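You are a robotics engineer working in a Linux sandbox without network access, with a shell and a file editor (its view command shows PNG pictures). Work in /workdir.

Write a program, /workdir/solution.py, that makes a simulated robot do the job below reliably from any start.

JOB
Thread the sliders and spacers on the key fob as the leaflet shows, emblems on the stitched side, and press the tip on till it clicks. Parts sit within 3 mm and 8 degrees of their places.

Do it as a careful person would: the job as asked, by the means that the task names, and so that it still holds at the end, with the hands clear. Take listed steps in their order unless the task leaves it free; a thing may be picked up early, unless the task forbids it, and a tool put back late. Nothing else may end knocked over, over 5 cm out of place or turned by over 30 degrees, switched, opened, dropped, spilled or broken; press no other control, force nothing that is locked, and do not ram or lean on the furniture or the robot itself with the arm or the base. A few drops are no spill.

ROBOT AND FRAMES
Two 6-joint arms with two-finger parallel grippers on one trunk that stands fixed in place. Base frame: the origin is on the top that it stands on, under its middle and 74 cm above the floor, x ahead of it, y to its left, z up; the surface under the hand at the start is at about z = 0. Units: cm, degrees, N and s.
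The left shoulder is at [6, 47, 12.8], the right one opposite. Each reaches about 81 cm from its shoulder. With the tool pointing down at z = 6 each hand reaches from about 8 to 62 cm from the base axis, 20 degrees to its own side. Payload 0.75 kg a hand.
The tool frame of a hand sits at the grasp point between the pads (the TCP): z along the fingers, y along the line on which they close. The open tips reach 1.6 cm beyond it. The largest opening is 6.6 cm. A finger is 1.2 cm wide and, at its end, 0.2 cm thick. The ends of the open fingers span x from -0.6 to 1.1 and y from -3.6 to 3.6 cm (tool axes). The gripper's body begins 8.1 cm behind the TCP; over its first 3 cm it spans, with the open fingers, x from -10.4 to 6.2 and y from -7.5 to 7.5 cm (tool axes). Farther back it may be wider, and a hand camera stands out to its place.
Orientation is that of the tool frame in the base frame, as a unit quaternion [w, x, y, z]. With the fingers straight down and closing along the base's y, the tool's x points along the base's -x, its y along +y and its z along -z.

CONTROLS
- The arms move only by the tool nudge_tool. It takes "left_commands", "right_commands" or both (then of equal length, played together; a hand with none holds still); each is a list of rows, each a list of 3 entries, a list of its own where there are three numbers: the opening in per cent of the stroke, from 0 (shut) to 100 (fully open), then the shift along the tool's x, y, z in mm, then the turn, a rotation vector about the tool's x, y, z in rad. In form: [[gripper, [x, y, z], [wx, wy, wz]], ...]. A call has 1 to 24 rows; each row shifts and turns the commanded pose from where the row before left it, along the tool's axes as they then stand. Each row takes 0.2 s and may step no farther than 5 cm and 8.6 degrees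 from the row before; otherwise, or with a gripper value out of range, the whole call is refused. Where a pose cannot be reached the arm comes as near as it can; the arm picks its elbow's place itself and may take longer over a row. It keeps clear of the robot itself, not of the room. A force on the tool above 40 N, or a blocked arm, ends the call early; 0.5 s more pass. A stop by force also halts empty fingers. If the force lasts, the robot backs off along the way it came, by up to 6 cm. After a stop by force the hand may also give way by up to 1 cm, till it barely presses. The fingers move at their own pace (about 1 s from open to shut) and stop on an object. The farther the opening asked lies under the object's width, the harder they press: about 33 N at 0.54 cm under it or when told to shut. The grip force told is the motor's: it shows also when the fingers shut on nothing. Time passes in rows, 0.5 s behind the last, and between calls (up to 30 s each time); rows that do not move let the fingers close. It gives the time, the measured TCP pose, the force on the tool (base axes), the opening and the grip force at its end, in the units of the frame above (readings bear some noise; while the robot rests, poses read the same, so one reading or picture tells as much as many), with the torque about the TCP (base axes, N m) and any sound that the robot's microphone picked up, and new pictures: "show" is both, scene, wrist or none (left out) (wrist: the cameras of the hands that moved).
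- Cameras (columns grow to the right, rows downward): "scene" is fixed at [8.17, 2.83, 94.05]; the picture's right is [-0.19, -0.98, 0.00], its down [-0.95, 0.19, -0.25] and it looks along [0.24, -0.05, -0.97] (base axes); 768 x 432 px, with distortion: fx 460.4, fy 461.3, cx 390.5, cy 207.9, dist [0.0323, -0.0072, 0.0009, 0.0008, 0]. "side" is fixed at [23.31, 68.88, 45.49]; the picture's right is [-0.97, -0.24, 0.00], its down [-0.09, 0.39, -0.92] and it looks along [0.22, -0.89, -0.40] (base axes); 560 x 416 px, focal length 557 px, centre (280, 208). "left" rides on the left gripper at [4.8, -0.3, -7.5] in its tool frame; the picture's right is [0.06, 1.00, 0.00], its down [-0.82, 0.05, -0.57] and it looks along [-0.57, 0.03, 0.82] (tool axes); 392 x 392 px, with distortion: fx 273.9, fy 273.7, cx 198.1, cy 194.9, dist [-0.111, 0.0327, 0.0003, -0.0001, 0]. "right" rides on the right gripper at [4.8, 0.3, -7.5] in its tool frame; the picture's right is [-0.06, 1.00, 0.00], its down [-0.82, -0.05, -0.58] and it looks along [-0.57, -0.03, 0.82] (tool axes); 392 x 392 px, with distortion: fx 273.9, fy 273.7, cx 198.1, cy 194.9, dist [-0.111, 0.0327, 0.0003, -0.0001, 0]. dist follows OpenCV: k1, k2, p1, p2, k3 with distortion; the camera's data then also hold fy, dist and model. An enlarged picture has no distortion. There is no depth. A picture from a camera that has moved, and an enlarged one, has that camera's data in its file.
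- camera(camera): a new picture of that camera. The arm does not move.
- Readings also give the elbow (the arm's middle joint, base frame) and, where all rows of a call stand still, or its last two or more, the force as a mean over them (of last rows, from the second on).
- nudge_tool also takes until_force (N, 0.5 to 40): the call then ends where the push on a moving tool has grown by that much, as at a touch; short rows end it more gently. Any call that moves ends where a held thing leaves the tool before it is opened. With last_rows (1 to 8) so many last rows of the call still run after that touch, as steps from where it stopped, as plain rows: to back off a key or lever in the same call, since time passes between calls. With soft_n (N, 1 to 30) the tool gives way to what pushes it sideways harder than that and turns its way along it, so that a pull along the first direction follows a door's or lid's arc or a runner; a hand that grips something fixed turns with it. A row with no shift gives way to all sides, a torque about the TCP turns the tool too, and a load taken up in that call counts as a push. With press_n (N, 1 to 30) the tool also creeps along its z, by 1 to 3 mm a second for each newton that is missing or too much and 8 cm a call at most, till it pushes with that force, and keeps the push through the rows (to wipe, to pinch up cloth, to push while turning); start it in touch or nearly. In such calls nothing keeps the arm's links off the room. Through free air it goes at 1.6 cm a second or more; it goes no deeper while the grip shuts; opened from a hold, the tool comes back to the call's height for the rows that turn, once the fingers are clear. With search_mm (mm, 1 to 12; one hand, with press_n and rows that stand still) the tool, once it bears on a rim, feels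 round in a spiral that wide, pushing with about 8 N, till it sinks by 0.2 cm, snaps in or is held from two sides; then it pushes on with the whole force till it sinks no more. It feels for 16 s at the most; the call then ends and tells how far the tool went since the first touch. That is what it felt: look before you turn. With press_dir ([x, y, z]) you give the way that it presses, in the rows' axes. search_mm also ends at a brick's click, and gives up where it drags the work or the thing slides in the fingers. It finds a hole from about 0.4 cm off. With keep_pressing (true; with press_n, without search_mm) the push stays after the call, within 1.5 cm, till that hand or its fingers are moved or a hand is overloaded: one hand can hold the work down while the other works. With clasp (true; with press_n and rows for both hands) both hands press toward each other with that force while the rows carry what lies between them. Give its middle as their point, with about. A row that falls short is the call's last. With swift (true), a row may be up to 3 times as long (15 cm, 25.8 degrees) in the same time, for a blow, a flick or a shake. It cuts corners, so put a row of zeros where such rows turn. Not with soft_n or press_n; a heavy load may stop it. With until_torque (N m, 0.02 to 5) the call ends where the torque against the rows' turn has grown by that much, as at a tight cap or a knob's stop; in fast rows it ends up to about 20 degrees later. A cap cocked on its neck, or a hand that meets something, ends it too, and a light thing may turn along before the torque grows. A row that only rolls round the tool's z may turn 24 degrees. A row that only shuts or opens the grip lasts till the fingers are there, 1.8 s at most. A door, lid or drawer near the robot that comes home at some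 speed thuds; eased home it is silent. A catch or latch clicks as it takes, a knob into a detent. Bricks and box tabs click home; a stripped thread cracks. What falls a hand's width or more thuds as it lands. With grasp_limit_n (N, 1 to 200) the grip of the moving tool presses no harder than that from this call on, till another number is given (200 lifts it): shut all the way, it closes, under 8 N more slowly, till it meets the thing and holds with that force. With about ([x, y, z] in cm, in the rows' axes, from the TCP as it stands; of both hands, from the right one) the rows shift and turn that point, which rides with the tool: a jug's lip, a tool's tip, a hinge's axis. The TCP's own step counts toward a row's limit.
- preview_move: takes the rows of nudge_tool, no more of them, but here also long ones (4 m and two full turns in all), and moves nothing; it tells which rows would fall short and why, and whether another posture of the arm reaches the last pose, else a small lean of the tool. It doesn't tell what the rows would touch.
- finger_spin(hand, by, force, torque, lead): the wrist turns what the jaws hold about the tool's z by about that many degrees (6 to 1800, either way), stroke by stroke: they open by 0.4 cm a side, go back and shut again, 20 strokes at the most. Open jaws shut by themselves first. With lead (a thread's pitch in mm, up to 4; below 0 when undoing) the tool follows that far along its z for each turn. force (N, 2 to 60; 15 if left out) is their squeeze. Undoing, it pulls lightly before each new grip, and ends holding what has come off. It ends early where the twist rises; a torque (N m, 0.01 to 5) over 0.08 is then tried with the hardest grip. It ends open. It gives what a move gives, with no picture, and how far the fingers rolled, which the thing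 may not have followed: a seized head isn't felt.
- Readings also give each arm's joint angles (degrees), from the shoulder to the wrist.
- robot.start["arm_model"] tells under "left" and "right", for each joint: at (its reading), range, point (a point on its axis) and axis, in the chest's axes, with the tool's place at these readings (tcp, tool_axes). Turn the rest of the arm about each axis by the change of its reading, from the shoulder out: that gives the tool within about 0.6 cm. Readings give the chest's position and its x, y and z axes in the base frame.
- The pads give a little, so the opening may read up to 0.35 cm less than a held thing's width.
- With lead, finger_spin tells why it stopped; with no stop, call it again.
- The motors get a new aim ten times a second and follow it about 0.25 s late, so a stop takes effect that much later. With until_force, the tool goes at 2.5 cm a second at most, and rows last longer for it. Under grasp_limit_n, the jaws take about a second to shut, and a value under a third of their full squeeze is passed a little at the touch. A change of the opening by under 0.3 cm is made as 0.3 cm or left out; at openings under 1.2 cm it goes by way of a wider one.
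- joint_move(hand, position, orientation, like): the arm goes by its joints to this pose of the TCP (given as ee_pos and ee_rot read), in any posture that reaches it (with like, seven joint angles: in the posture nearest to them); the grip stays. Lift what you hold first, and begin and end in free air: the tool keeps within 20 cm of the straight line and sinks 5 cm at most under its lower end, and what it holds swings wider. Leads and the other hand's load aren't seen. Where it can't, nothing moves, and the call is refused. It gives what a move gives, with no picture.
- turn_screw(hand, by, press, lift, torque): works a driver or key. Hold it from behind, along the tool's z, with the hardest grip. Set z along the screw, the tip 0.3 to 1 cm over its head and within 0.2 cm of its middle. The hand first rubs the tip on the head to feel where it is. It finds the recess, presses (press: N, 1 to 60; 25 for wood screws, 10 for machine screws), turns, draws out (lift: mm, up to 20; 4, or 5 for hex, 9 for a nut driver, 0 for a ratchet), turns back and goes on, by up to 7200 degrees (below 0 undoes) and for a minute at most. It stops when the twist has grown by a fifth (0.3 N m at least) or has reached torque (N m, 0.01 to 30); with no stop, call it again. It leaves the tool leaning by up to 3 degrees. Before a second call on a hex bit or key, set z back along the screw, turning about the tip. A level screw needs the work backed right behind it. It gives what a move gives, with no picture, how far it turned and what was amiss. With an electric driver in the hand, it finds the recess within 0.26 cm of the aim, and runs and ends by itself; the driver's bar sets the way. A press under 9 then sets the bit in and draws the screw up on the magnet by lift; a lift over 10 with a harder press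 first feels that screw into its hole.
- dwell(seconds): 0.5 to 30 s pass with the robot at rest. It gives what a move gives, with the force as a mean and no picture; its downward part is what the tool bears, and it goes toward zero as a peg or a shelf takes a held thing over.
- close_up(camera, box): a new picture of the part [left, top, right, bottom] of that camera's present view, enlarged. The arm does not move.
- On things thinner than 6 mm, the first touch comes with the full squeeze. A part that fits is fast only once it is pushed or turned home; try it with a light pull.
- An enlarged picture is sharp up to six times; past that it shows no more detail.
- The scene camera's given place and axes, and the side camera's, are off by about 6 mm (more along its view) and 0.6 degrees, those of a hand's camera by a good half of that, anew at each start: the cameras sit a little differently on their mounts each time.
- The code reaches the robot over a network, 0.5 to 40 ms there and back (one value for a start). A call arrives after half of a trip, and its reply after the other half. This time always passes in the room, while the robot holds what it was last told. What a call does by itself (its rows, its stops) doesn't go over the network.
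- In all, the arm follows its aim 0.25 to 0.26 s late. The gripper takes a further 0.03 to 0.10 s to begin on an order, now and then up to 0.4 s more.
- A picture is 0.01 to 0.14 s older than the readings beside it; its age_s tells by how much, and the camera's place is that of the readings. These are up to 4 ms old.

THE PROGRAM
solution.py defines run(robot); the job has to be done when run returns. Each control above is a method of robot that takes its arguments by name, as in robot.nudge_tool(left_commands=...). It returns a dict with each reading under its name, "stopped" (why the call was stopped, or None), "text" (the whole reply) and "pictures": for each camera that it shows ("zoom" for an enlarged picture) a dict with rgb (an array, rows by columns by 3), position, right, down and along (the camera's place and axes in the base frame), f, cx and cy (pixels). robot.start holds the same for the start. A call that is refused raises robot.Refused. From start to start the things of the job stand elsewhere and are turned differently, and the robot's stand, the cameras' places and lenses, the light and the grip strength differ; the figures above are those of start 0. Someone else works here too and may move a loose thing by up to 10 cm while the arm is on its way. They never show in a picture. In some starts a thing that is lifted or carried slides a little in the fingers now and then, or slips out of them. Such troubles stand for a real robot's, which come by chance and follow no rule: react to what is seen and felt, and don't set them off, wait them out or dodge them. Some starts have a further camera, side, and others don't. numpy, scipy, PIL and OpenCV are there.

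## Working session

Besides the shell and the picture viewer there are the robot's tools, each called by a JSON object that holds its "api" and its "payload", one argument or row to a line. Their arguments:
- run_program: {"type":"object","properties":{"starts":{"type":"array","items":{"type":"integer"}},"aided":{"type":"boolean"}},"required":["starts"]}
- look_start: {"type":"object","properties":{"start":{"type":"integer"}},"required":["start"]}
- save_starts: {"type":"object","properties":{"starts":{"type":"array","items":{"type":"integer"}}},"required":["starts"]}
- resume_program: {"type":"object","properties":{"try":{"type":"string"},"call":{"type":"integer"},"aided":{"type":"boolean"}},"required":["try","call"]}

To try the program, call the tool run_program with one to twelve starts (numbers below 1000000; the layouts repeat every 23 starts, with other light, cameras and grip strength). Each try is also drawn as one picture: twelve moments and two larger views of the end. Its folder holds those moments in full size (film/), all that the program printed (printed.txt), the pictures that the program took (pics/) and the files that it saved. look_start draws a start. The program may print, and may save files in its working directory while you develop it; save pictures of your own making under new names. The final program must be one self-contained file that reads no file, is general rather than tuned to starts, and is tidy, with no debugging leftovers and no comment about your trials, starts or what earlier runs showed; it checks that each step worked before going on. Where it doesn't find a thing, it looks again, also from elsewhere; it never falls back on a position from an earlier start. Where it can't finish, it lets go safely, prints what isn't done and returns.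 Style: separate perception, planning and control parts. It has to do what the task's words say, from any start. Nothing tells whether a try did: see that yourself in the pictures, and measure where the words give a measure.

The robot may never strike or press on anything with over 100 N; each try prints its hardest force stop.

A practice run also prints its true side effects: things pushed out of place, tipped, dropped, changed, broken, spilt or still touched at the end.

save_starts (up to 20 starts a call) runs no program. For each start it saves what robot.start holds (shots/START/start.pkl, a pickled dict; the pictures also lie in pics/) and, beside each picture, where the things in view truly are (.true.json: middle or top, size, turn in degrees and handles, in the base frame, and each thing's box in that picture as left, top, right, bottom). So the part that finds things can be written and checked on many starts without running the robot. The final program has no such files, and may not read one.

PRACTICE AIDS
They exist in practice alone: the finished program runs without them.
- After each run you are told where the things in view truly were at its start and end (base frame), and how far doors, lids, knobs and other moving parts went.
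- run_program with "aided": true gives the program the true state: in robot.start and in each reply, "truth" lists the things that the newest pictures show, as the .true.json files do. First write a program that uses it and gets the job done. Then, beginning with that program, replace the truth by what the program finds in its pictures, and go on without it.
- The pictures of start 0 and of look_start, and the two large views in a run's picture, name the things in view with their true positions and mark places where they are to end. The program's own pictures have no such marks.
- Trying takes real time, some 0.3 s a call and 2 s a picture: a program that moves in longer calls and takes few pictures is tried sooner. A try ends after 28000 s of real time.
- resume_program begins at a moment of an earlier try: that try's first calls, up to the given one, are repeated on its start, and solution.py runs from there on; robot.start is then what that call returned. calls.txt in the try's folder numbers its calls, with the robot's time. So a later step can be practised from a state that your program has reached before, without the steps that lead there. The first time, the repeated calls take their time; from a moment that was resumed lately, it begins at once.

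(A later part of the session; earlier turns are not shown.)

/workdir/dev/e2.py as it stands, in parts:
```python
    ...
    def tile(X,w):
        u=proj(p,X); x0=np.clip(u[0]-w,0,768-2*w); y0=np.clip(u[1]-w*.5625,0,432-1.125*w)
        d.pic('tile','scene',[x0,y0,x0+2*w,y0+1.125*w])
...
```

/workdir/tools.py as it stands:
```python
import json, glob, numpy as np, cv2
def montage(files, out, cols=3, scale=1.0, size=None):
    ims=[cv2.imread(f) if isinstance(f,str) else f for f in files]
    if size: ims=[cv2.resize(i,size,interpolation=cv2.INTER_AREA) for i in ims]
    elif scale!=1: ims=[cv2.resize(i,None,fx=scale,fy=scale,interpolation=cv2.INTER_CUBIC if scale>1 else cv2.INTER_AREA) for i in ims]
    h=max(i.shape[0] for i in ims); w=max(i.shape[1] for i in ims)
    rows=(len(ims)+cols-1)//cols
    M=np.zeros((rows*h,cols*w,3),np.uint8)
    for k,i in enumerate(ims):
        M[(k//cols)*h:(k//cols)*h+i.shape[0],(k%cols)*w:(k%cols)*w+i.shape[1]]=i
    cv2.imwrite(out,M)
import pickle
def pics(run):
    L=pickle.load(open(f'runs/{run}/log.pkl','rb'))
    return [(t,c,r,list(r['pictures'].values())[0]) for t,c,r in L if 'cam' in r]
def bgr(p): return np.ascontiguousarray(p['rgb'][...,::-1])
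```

View /workdir/v/a.png

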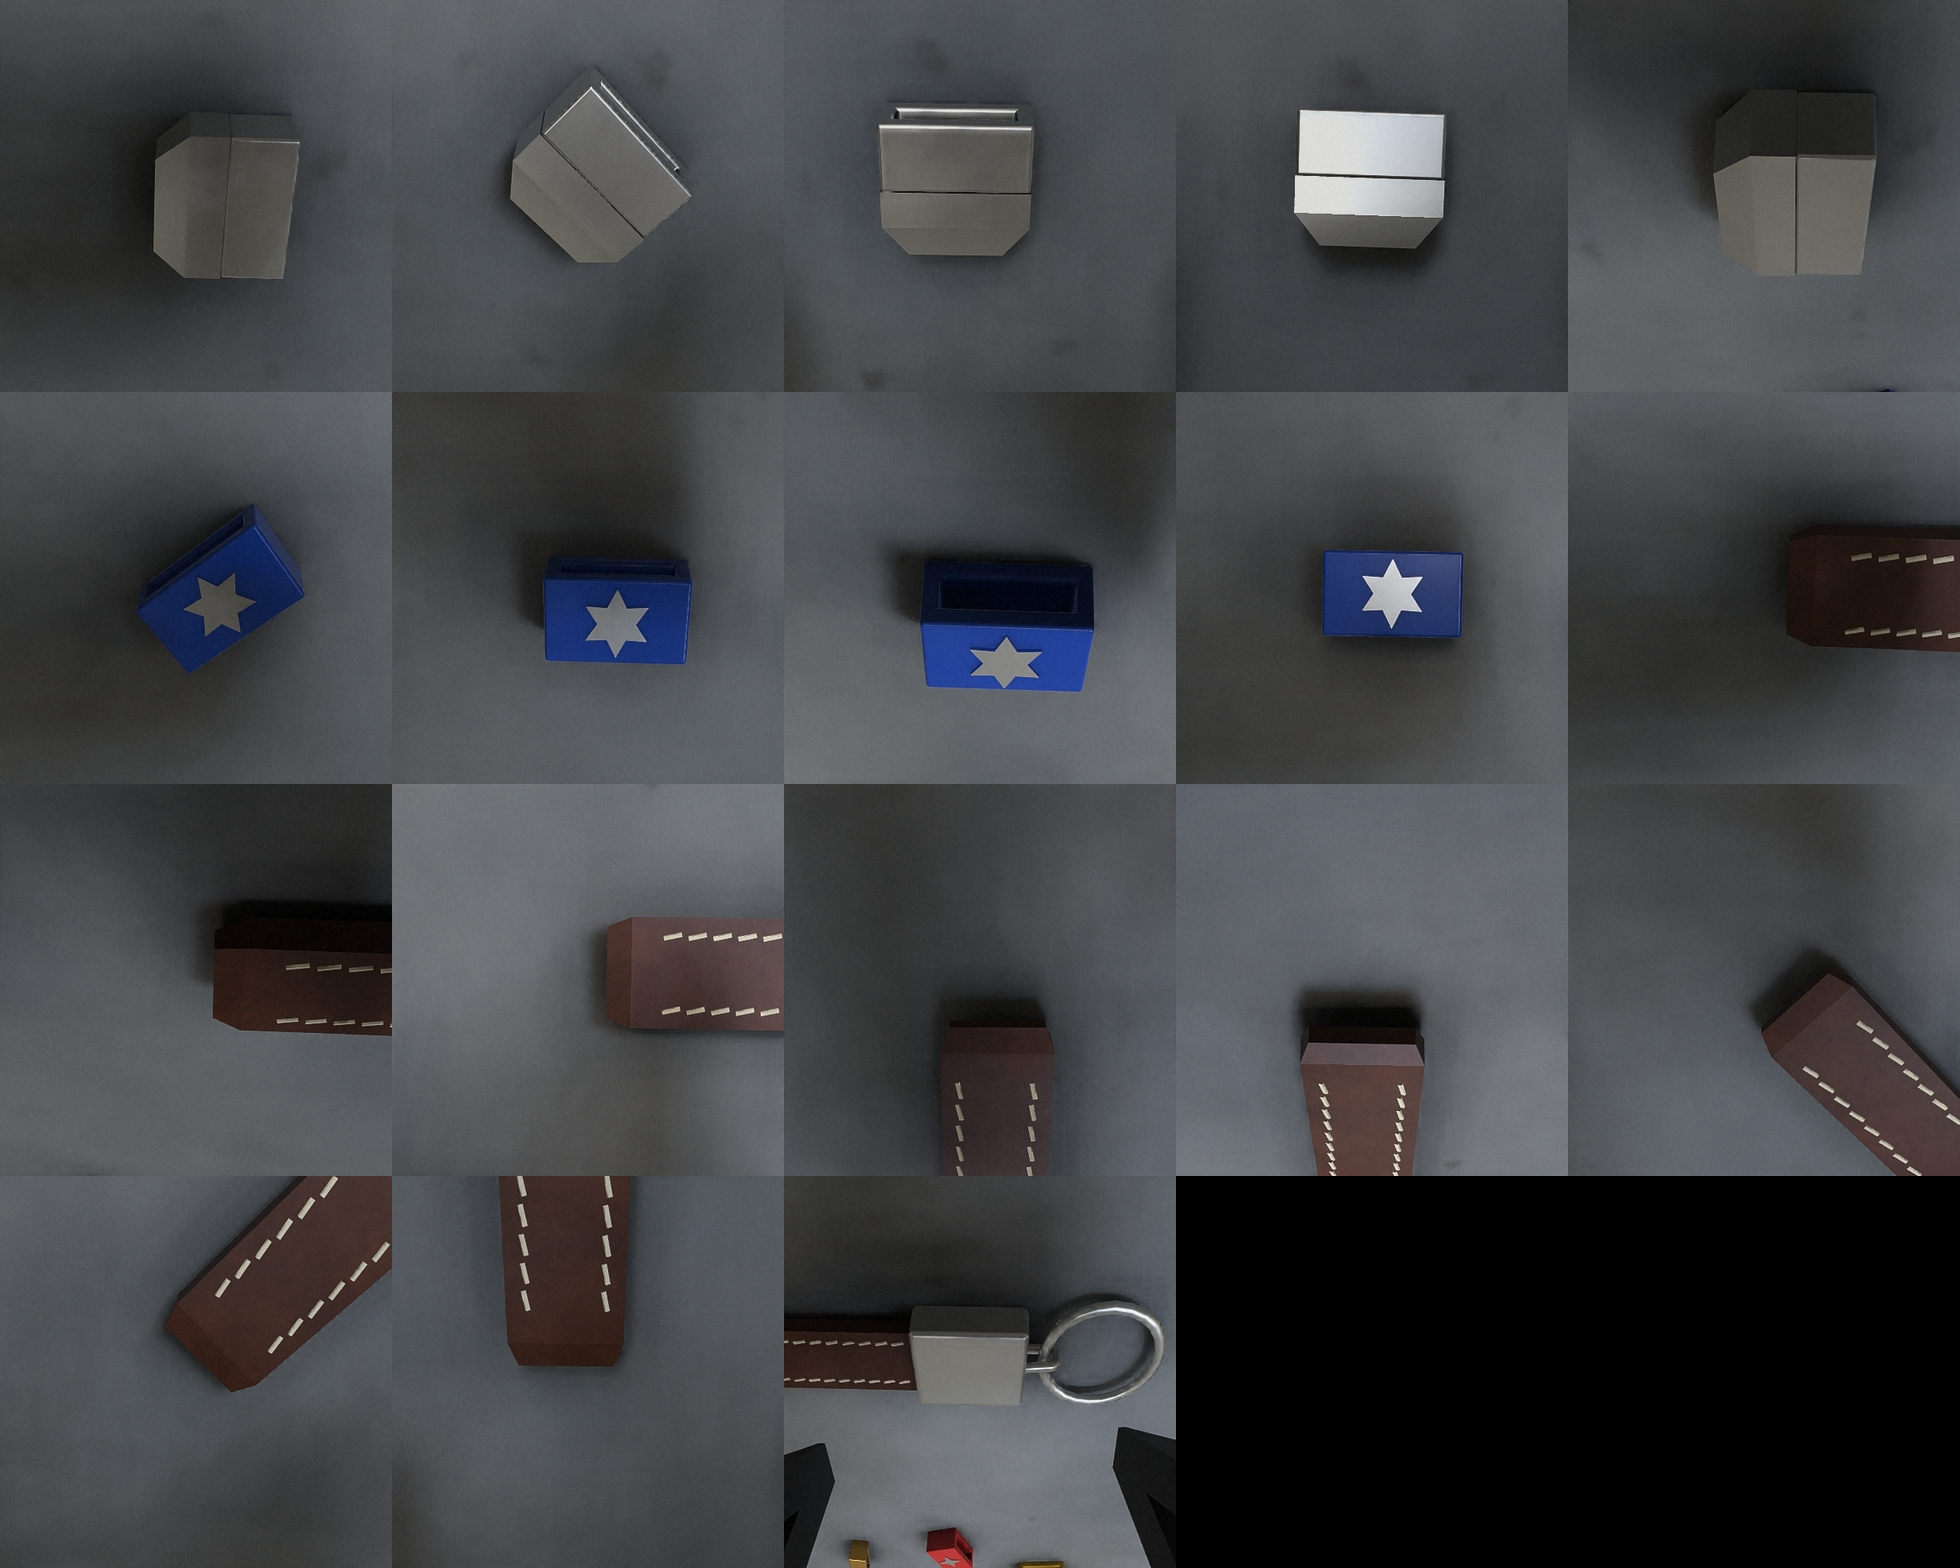

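View /workdir/v/b.png

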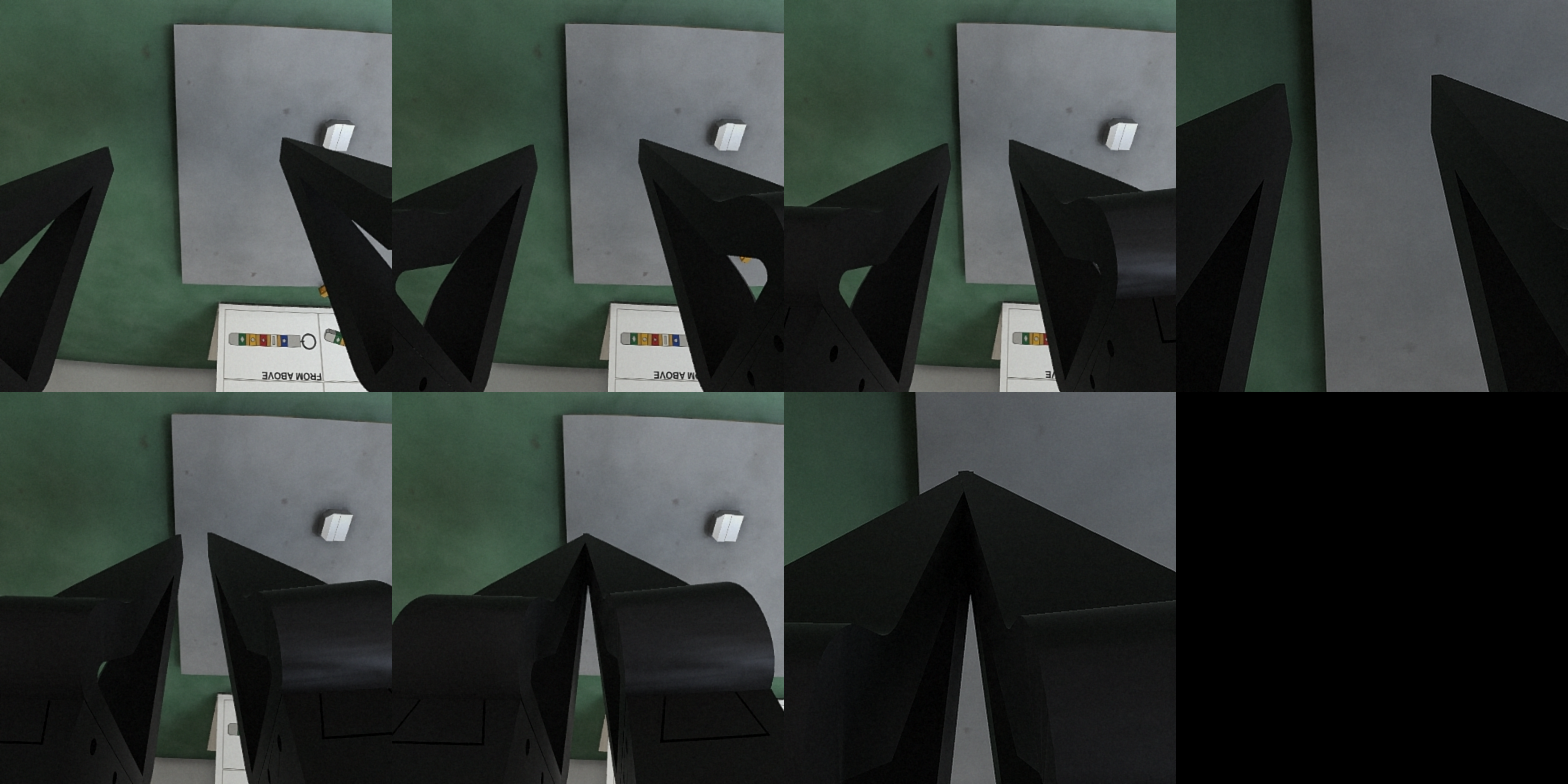

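```bash
cd /workdir; python3 -c "
from tools import *
P=pics('006_start1')
def g(i,box,s=3):
    im=bgr(P[i][3])[box[1]:box[3],box[0]:box[2]].astype(np.float32)/255
    im=np.clip((im/np.percentile(im,99))**0.55,0,1)
    return cv2.resize((im*255).astype(np.uint8),None,fx=s,fy=s,interpolation=cv2.INTER_CUBIC)
montage([g(24,[120,130,330,320]),g(14,[70,85,280,275]),g(36,[70,200,280,390]),g(18,[110,85,320,275]),g(30,[182,100,392,290]),g(26,[110,110,320,300])],'v/a.png',3)
for i in (24,14,36,18,30,26): print({k:v for k,v in P[i][3].items() if k!='rgb'})
"
```

```text
{'position': array([ 29.89, -18.35,   9.4 ]), 'right': array([-0.573 ,  0.8189,  0.0335]), 'down': array([0.3104, 0.1789, 0.9337]), 'along': array([ 0.7585,  0.5453, -0.3567]), 'f': 778.9, 'cx': 205.1, 'cy': 491.4, 'age_s': 0.047}
{'position': array([ 29.38, -10.36,  14.14]), 'right': array([ 9.984e-01, -5.730e-02, -1.000e-04]), 'down': array([-0.0467, -0.8146,  0.5781]), 'along': array([-0.0332, -0.5772, -0.8159]), 'f': 797.7, 'cx': 196.1, 'cy': 406.3, 'age_s': 0.054}
{'position': array([ 32.27, -14.32,   8.44]), 'right': array([-0.9983,  0.0364,  0.045 ]), 'down': array([0.0531, 0.2672, 0.9622]), 'along': array([ 0.023 ,  0.9629, -0.2688]), 'f': 779.5, 'cx': 226.2, 'cy': 485.9, 'age_s': 0.034}
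{'position': array([ 20.57, -14.55,  10.19]), 'right': array([0.0524, 0.9974, 0.0493]), 'down': array([ 0.3352, -0.064 ,  0.94  ]), 'along': array([ 0.9407, -0.0328, -0.3377]), 'f': 764.0, 'cx': 228.9, 'cy': 543.1, 'age_s': 0.053}
{'position': array([23.65, -4.98,  8.55]), 'right': array([0.0487, 0.9985, 0.0261]), 'down': array([ 0.2622, -0.038 ,  0.9642]), 'along': array([ 0.9638, -0.04  , -0.2637]), 'f': 777.4, 'cx': 205.2, 'cy': 496.8, 'age_s': 0.023}
{'position': array([ 36.5 , -12.94,  15.44]), 'right': array([-0.5776,  0.8158, -0.0308]), 'down': array([0.8106, 0.5777, 0.0961]), 'along': array([ 0.0962,  0.0305, -0.9949]), 'f': 810.6, 'cx': 202.2, 'cy': 277.8, 'age_s': 0.028}
```

View /workdir/v/a.png

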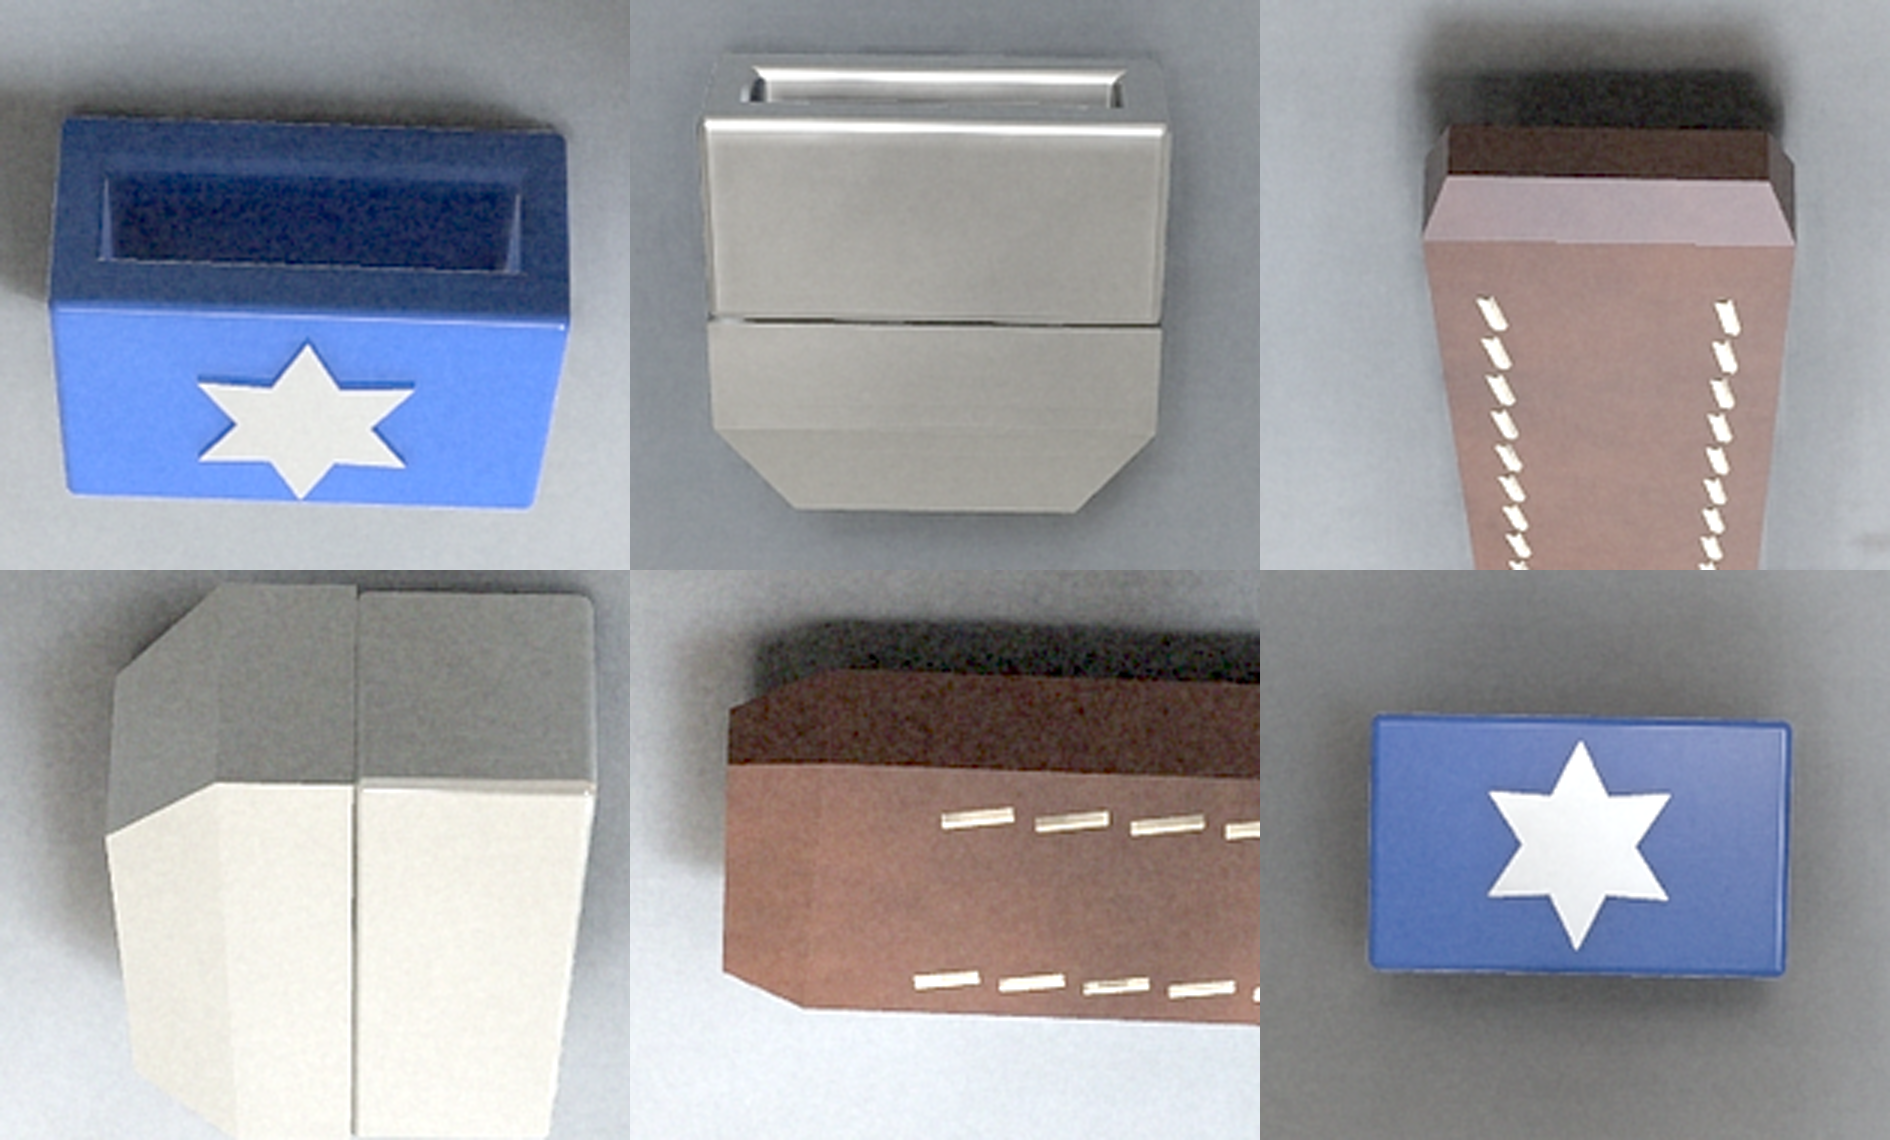

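```bash
cd /workdir; mkdir -p src; cat > dev/fit0.py <<'EOF'
import numpy as np, cv2
from scipy.spatial.transform import Rotation as Rot
from scipy.optimize import least_squares
np.set_printoptions(precision=3,suppress=True,linewidth=200)
def campose(p):
    T=np.eye(4);T[:3,:3]=Rot.from_matrix(np.array([p['right'],p['down'],p['along']]).T).as_matrix();T[:3,3]=p['position'];return T
def ring(x,w,h): return np.array([[x,-w,-h],[x,w,-h],[x,w,h],[x,-w,h]])
def loft(rings,r=0,caps=(True,True),wt=1):
    E=[]
    def nrm(a,b,k):
        n=np.cross(a[(k+1)%4]-a[k],b[k]-a[k]);return n/np.linalg.norm(n)
    N=[[nrm(a,b,k) for k in range(4)] for a,b in zip(rings,rings[1:])]
    for i,a in enumerate(rings):
        for k in range(4):
            na=N[i-1][k] if i else np.array([-1.,0,0]); nb=N[i][k] if i<len(N) else np.array([1.,0,0])
            if (i>0 or caps[0]) and (i<len(N) or caps[1]): E.append((a[k],a[(k+1)%4],na,nb,r,wt))
            if i<len(N): E.append((a[k],rings[i+1][k],N[i][k],N[i][k-1],r,wt))
    return E
def poly(P,n,wt=1): 
    n=np.array(n,float); return [(np.array(P[k],float),np.array(P[(k+1)%len(P)],float),n,n,0,wt) for k in range(len(P))]
def sample(E,counts=None,step=0.06):
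    if counts is None: counts=[max(1,int(np.linalg.norm(e[1]-e[0])/step)) for e in E]
    o=[]
    for i,(e,c) in enumerate(zip(E,counts)):
        t=(e[1]-e[0])/np.linalg.norm(e[1]-e[0]); s=(np.arange(c)+1)/(c+1)
        o.append(np.c_[e[0]+s[:,None]*(e[1]-e[0]),np.tile(np.r_[t,e[2],e[3],e[4],e[5],i],(c,1))])
    return np.vstack(o),counts
def outline(S,T,p):
    X=S[:,:3]@T[:3,:3].T+T[:3,3]; t=S[:,3:6]@T[:3,:3].T; a=S[:,6:9]@T[:3,:3].T; b=S[:,9:12]@T[:3,:3].T
    v=X/np.linalg.norm(X,axis=1)[:,None]; fa=-(a*v).sum(1); fb=-(b*v).sum(1)
    vis=np.maximum(fa,fb)>0.12; sil=np.minimum(fa,fb)<0
    m=np.cross(t,v); m/=np.linalg.norm(m,axis=1)[:,None]; m*=np.sign((m*(a+b)).sum(1)+1e-9)[:,None]
    c=(a+b)/np.linalg.norm(a+b,axis=1)[:,None]
    X=X+S[:,12:13]*np.where(sil[:,None],m,c)
    u=X[:,:2]/X[:,2:]*p['f']+[p['cx'],p['cy']]
    n=m[:,:2]/np.linalg.norm(m[:,:2],axis=1)[:,None]
    w=S[:,13]*np.where(~sil&(S[:,12]>0),0.1,1)
    return u,n,vis,w
def tone(p): return cv2.GaussianBlur(np.sqrt(p['rgb'].astype(np.float32)/255),(0,0),0.7)
def search(im,u,n,rng):
    d=np.arange(-rng-1,rng+1.01,0.5); t=n[:,::-1]*[1,-1]; pr=0
    for k in(-1.5,0,1.5):
        q=(u[:,None]+d[None,:,None]*n[:,None]+k*t[:,None]-OFF).astype(np.float32)
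        pr=pr+cv2.remap(im,q[...,0],q[...,1],cv2.INTER_LINEAR,borderMode=cv2.BORDER_REPLICATE)/3
    g=np.linalg.norm(pr[:,2:]-pr[:,:-2],axis=2); d=d[1:-1]
    pk=(g[:,1:-1]>=g[:,:-2])&(g[:,1:-1]>=g[:,2:])
    sc=pk*(g[:,1:-1]/(g[:,1:-1]+0.06))*np.exp(-.5*(d[1:-1]/(rng*.7))**2)
    k=sc.argmax(1)+1; i=np.arange(len(u)); a,b,c=g[i,k-1],g[i,k],g[i,k+1]
    return d[k]+.25*(a-c)/np.minimum(a-2*b+c,-1e-6),b*(sc.max(1)>0)
OFF=0.5
def dT(x):
    T=np.eye(4);T[:3,:3]=Rot.from_rotvec(x[3:6]).as_matrix();T[:3,3]=x[:3];return T
def draw(p,S,T,s=3):
    im=p['rgb'][...,::-1].astype(np.float32)/255
    im=cv2.resize((np.clip(im/np.percentile(im,99),0,1)**.6*255).astype(np.uint8),None,fx=s,fy=s,interpolation=cv2.INTER_CUBIC)
    u,n,vis,w=outline(S,T,p)
    for q in u[vis]: cv2.circle(im,(int(q[0]*s),int(q[1]*s)),1,(0,255,0),-1)
    c=u[vis].mean(0); c=np.clip(c,105,392-105)*s; r=105*s
    return im[int(c[1]-r):int(c[1]+r),int(c[0]-r):int(c[0]+r)]
def coarse(p,S,T,R=70):
    im=cv2.GaussianBlur(tone(p),(0,0),1.5); gx=cv2.Sobel(im,-1,1,0)/8; gy=cv2.Sobel(im,-1,0,1)/8
    maps=[]
    for k in range(8):
        a=k*np.pi/8; g=np.linalg.norm(gx*np.cos(a)+gy*np.sin(a),axis=2)-np.linalg.norm(-gx*np.sin(a)+gy*np.cos(a),axis=2); g=np.maximum(g,0)
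        maps.append(np.pad(cv2.GaussianBlur(g/(g+.01),(0,0),2),600))
    best=(-1,)
    for sc in np.arange(.85,1.16,.03):
      for yaw in (-.06,-.03,0,.03,.06):
        T1=T@dT(np.r_[0,0,0,0,0,yaw]); T1[:3,3]*=sc
        u,n,vis,w=outline(S,T1,p); vis&=(np.abs(u-196).max(1)<330); u=u[vis][::3];n=n[vis][::3]
        o=np.round(np.arctan2(n[:,1],n[:,0])/np.pi*8).astype(int)%8; u=u.astype(int)+600
        A=sum(maps[k][y-R:y+R:2,x-R:x+R:2] for k,(x,y) in zip(o,u))/len(u)
        j=np.unravel_index(A.argmax(),A.shape)
        if A.max()>best[0]:
            T2=T1.copy(); T2[:2,3]+=(np.array(j[::-1])*2-R)*T1[2,3]/p['f']; best=(A.max(),T2)
    return best[1]
def joint(model,par,free,views,Ts,rngs=(6,5,4,3,3,2,2,1.5,1.5)):
    _,counts=sample(model(par)); ims=[tone(p) for p in views]
    for it,rng in enumerate(rngs):
        S,_=sample(model(par),counts); obs=[]
        for p,im,T in zip(views,ims,Ts):
            u,n,vis,w=outline(S,T,p); vis&=(np.abs(u-196).max(1)<190)
            d,g=search(im,u,n,rng); obs.append((u+d[:,None]*n,n,np.sqrt(w*vis*g/(g+.05)*(g>.012))))
        fr=free if it>1 else []
        def res(x):
            q=dict(par); q.update({k:par[k]+x[i] for i,k in enumerate(fr)}); S,_=sample(model(q),counts); r=[x[:len(fr)]*3]
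            for j,(p,T,(o,n,w)) in enumerate(zip(views,Ts,obs)):
                u=outline(S,T@dT(x[len(fr)+6*j:]),p)[0]; r.append(((u-o)*n).sum(1)*w)
            return np.concatenate(r)
        r=least_squares(res,np.zeros(len(fr)+6*len(views)),loss='cauchy',f_scale=rng/4,max_nfev=4,x_scale=0.01)
        par=dict(par); par.update({k:par[k]+r.x[i] for i,k in enumerate(fr)})
        Ts=[T@dT(r.x[len(fr)+6*j:]) for j,T in enumerate(Ts)]
    print({k:round(float(v),3) for k,v in par.items()},'rms',np.sqrt(np.mean(r.fun[r.fun!=0]**2)))
    return par,Ts,sample(model(par),counts)[0]
def star(n,ro,ri,z,ph=0,sy=1): return [[(ro,ri)[k%2]*np.cos(k*np.pi/n+ph),sy*(ro,ri)[k%2]*np.sin(k*np.pi/n+ph),z] for k in range(2*n)]
def tube(q):
    r=q['r'];l=q['l']/2
    E=loft([ring(-l+r,q['w']/2-r,q['h']/2-r),ring(l-r,q['w']/2-r,q['h']/2-r)],r)
    for s in(-1,1): E+=poly(ring(s*l,q['hw']/2,q['hh']/2),[s,0,0],.3)
    return E
def slider(q): return tube(q)+poly(star(6,q['ro'],q['ri'],q['h']/2+q['e']),[0,0,1])
def tipm(q):
    r=q['r'];l=q['l']/2
    E=loft([ring(-l,q['ew']/2,q['eh']/2),ring(-l+q['tl'],q['w']/2,q['h']/2),ring(l-q['sl'],q['w']/2,q['h']/2)],0)
    E+=loft([ring(l-q['sl'],q['w']/2-r,q['h']/2-r),ring(l-r,q['w']/2-r,q['h']/2-r)],r,(False,True))
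    return E+poly(ring(l,q['hw']/2,q['hh']/2),[1,0,0],.3)
def strap(q):
    E=loft([ring(0,q['ew']/2,q['eh']/2),ring(q['tl'],q['w']/2,q['h']/2),ring(3.5,q['w']/2,q['h']/2)],0,(True,False))
    for k in range(7):
        for s in(-1,1):
            c=np.array([q['s0']+k*q['sp'],s*q['sy'],q['h']/2+q['sz']]); a=np.array([np.cos(q['sa']),np.sin(q['sa']),0])*q['sl']/2; b=np.array([-np.sin(q['sa']),np.cos(q['sa']),0])*q['sw']/2
            E+=poly([c-a-b,c+a-b,c+a+b,c-a+b],[0,0,1],.5)
    return E
def place(p,yaw):
    T=np.eye(4);T[:3,:3]=Rot.from_euler('z',yaw,degrees=True).as_matrix();T[:3,3]=p;return T
EOF
cat > dev/g1.py <<'EOF'
import sys; sys.path[:0]=['.','dev']
from tools import *; from fit0 import *
P=pics('006_start1'); out=[]
def do(tag,model,par,free,W):
    V=[p for t,c,r,p in P if t==tag]; S,_=sample(model(par))
    Ts=[coarse(p,S,np.linalg.inv(campose(p))@W) for p in V]
    par,Ts,S=joint(model,par,free,V,Ts)
    for p,T in zip(V,Ts):
        D=W@np.linalg.inv(T); C=campose(p); print(tag,'cam err',D[:3,3]-C[:3,3],np.degrees(Rot.from_matrix(D[:3,:3]@C[:3,:3].T).as_rotvec()),'obj',(C@T)[:3,3]-W[:3,3])
        out.append(draw(p,S,T,2))
do('blue',slider,dict(l=1.4,w=2.3,h=1.1,r=.04,hw=1.9,hh=.7,ro=.58,ri=.3,e=.03),['l','h','r','hw','hh','ro','ri','e'],place([36.8,-13.2,1.96],38))
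do('tip',tipm,dict(l=2.1,w=2.3,h=1.1,r=.04,hw=1.9,hh=.7,ew=1.5,eh=.7,tl=.5,sl=1.05),['l','h','r','hw','hh','ew','eh','tl','sl'],place([29.2,-14.9,1.96],90))
do('end',strap,dict(w=1.8,h=.6,ew=1.5,eh=.3,tl=.4,s0=1.15,sp=.43,sy=.6,sz=.02,sa=.14,sl=.32,sw=.07),['h','ew','eh','tl','s0','sp','sy','sz','sa','sl','sw'],place([32.7,-5.2,1.96],90))
montage(out,'v/a.png',5)
EOF
time python3 dev/g1.py
```

```text
{'l': 1.402, 'w': 2.3, 'h': 1.144, 'r': 0.1, 'hw': 1.866, 'hh': 0.589, 'ro': 0.573, 'ri': 0.307, 'e': 0.046} rms 0.20048212555856965
blue cam err [-0.028 -0.163  0.155] [-2.263 -0.139  4.366] obj [ 0.002  0.284 -0.165]
blue cam err [ 0.153 -0.242  0.273] [-2.231 -0.339  4.027] obj [-0.01   0.457 -0.176]
blue cam err [ 0.011 -0.429  0.063] [-3.601 -1.243  3.837] obj [0.202 0.425 0.135]
blue cam err [0.475 0.218 0.356] [-1.524  1.428  3.697] obj [-0.148  0.151 -0.364]
{'l': 2.072, 'w': 2.3, 'h': 1.071, 'r': 0.072, 'hw': 1.851, 'hh': 0.81, 'ew': 1.492, 'eh': 0.839, 'tl': 0.494, 'sl': 1.012} rms 0.2978653523472186
tip cam err [-0.117 -0.287  0.001] [-2.057 -0.962  4.424] obj [-0.023  0.314 -0.061]
tip cam err [-0.156 -0.589  0.102] [ 0.769 -0.643  4.469] obj [-0.213  0.173 -0.099]
tip cam err [ 0.074 -0.368  0.218] [ 1.131 -0.23   4.348] obj [-0.448  0.157 -0.132]
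tip cam err [-0.555 -0.824 -0.076] [ 2.853 -3.227  4.504] obj [-0.145  0.179  0.057]
tip cam err [-0.025 -0.287 -0.288] [-3.483 -1.882  3.408] obj [-0.245  0.272  0.004]
{'w': 1.8, 'h': 0.524, 'ew': 1.492, 'eh': 0.288, 'tl': 0.432, 's0': 1.201, 'sp': 0.402, 'sy': 0.597, 'sz': 0.01, 'sa': 0.21, 'sl': 0.304, 'sw': 0.079} rms 0.33653254072363226
end cam err [-0.422  0.983 -0.299] [-4.551 -2.676  2.859] obj [-0.155 -0.331 -0.009]
end cam err [-0.445 -0.125  1.096] [-3.631  2.392  3.2  ] obj [ 0.751  0.06  -0.701]
end cam err [-0.209 -0.299  0.035] [ 1.301 -1.978  3.774] obj [-0.261 -0.002 -0.03 ]
end cam err [0.413 0.3   0.95 ] [-3.135 -0.699  4.224] obj [-0.2    0.378 -0.68 ]
end cam err [ 0.416 -0.524 -0.325] [-0.056 -0.793  4.198] obj [0.205 0.506 0.329]
end cam err [0.566 0.351 0.535] [-2.99   1.263  3.92 ] obj [-0.065  0.077 -0.29 ]
end cam err [0.164 0.909 0.078] [-3.061  0.894  3.853] obj [-0.249 -0.451 -0.252]
end cam err [-0.377  1.106 -0.241] [-4.968 -2.218  4.207] obj [-0.49  -0.015 -0.207]
real	0m21.166s
user	0m26.415s
sys	0m1.255s
```

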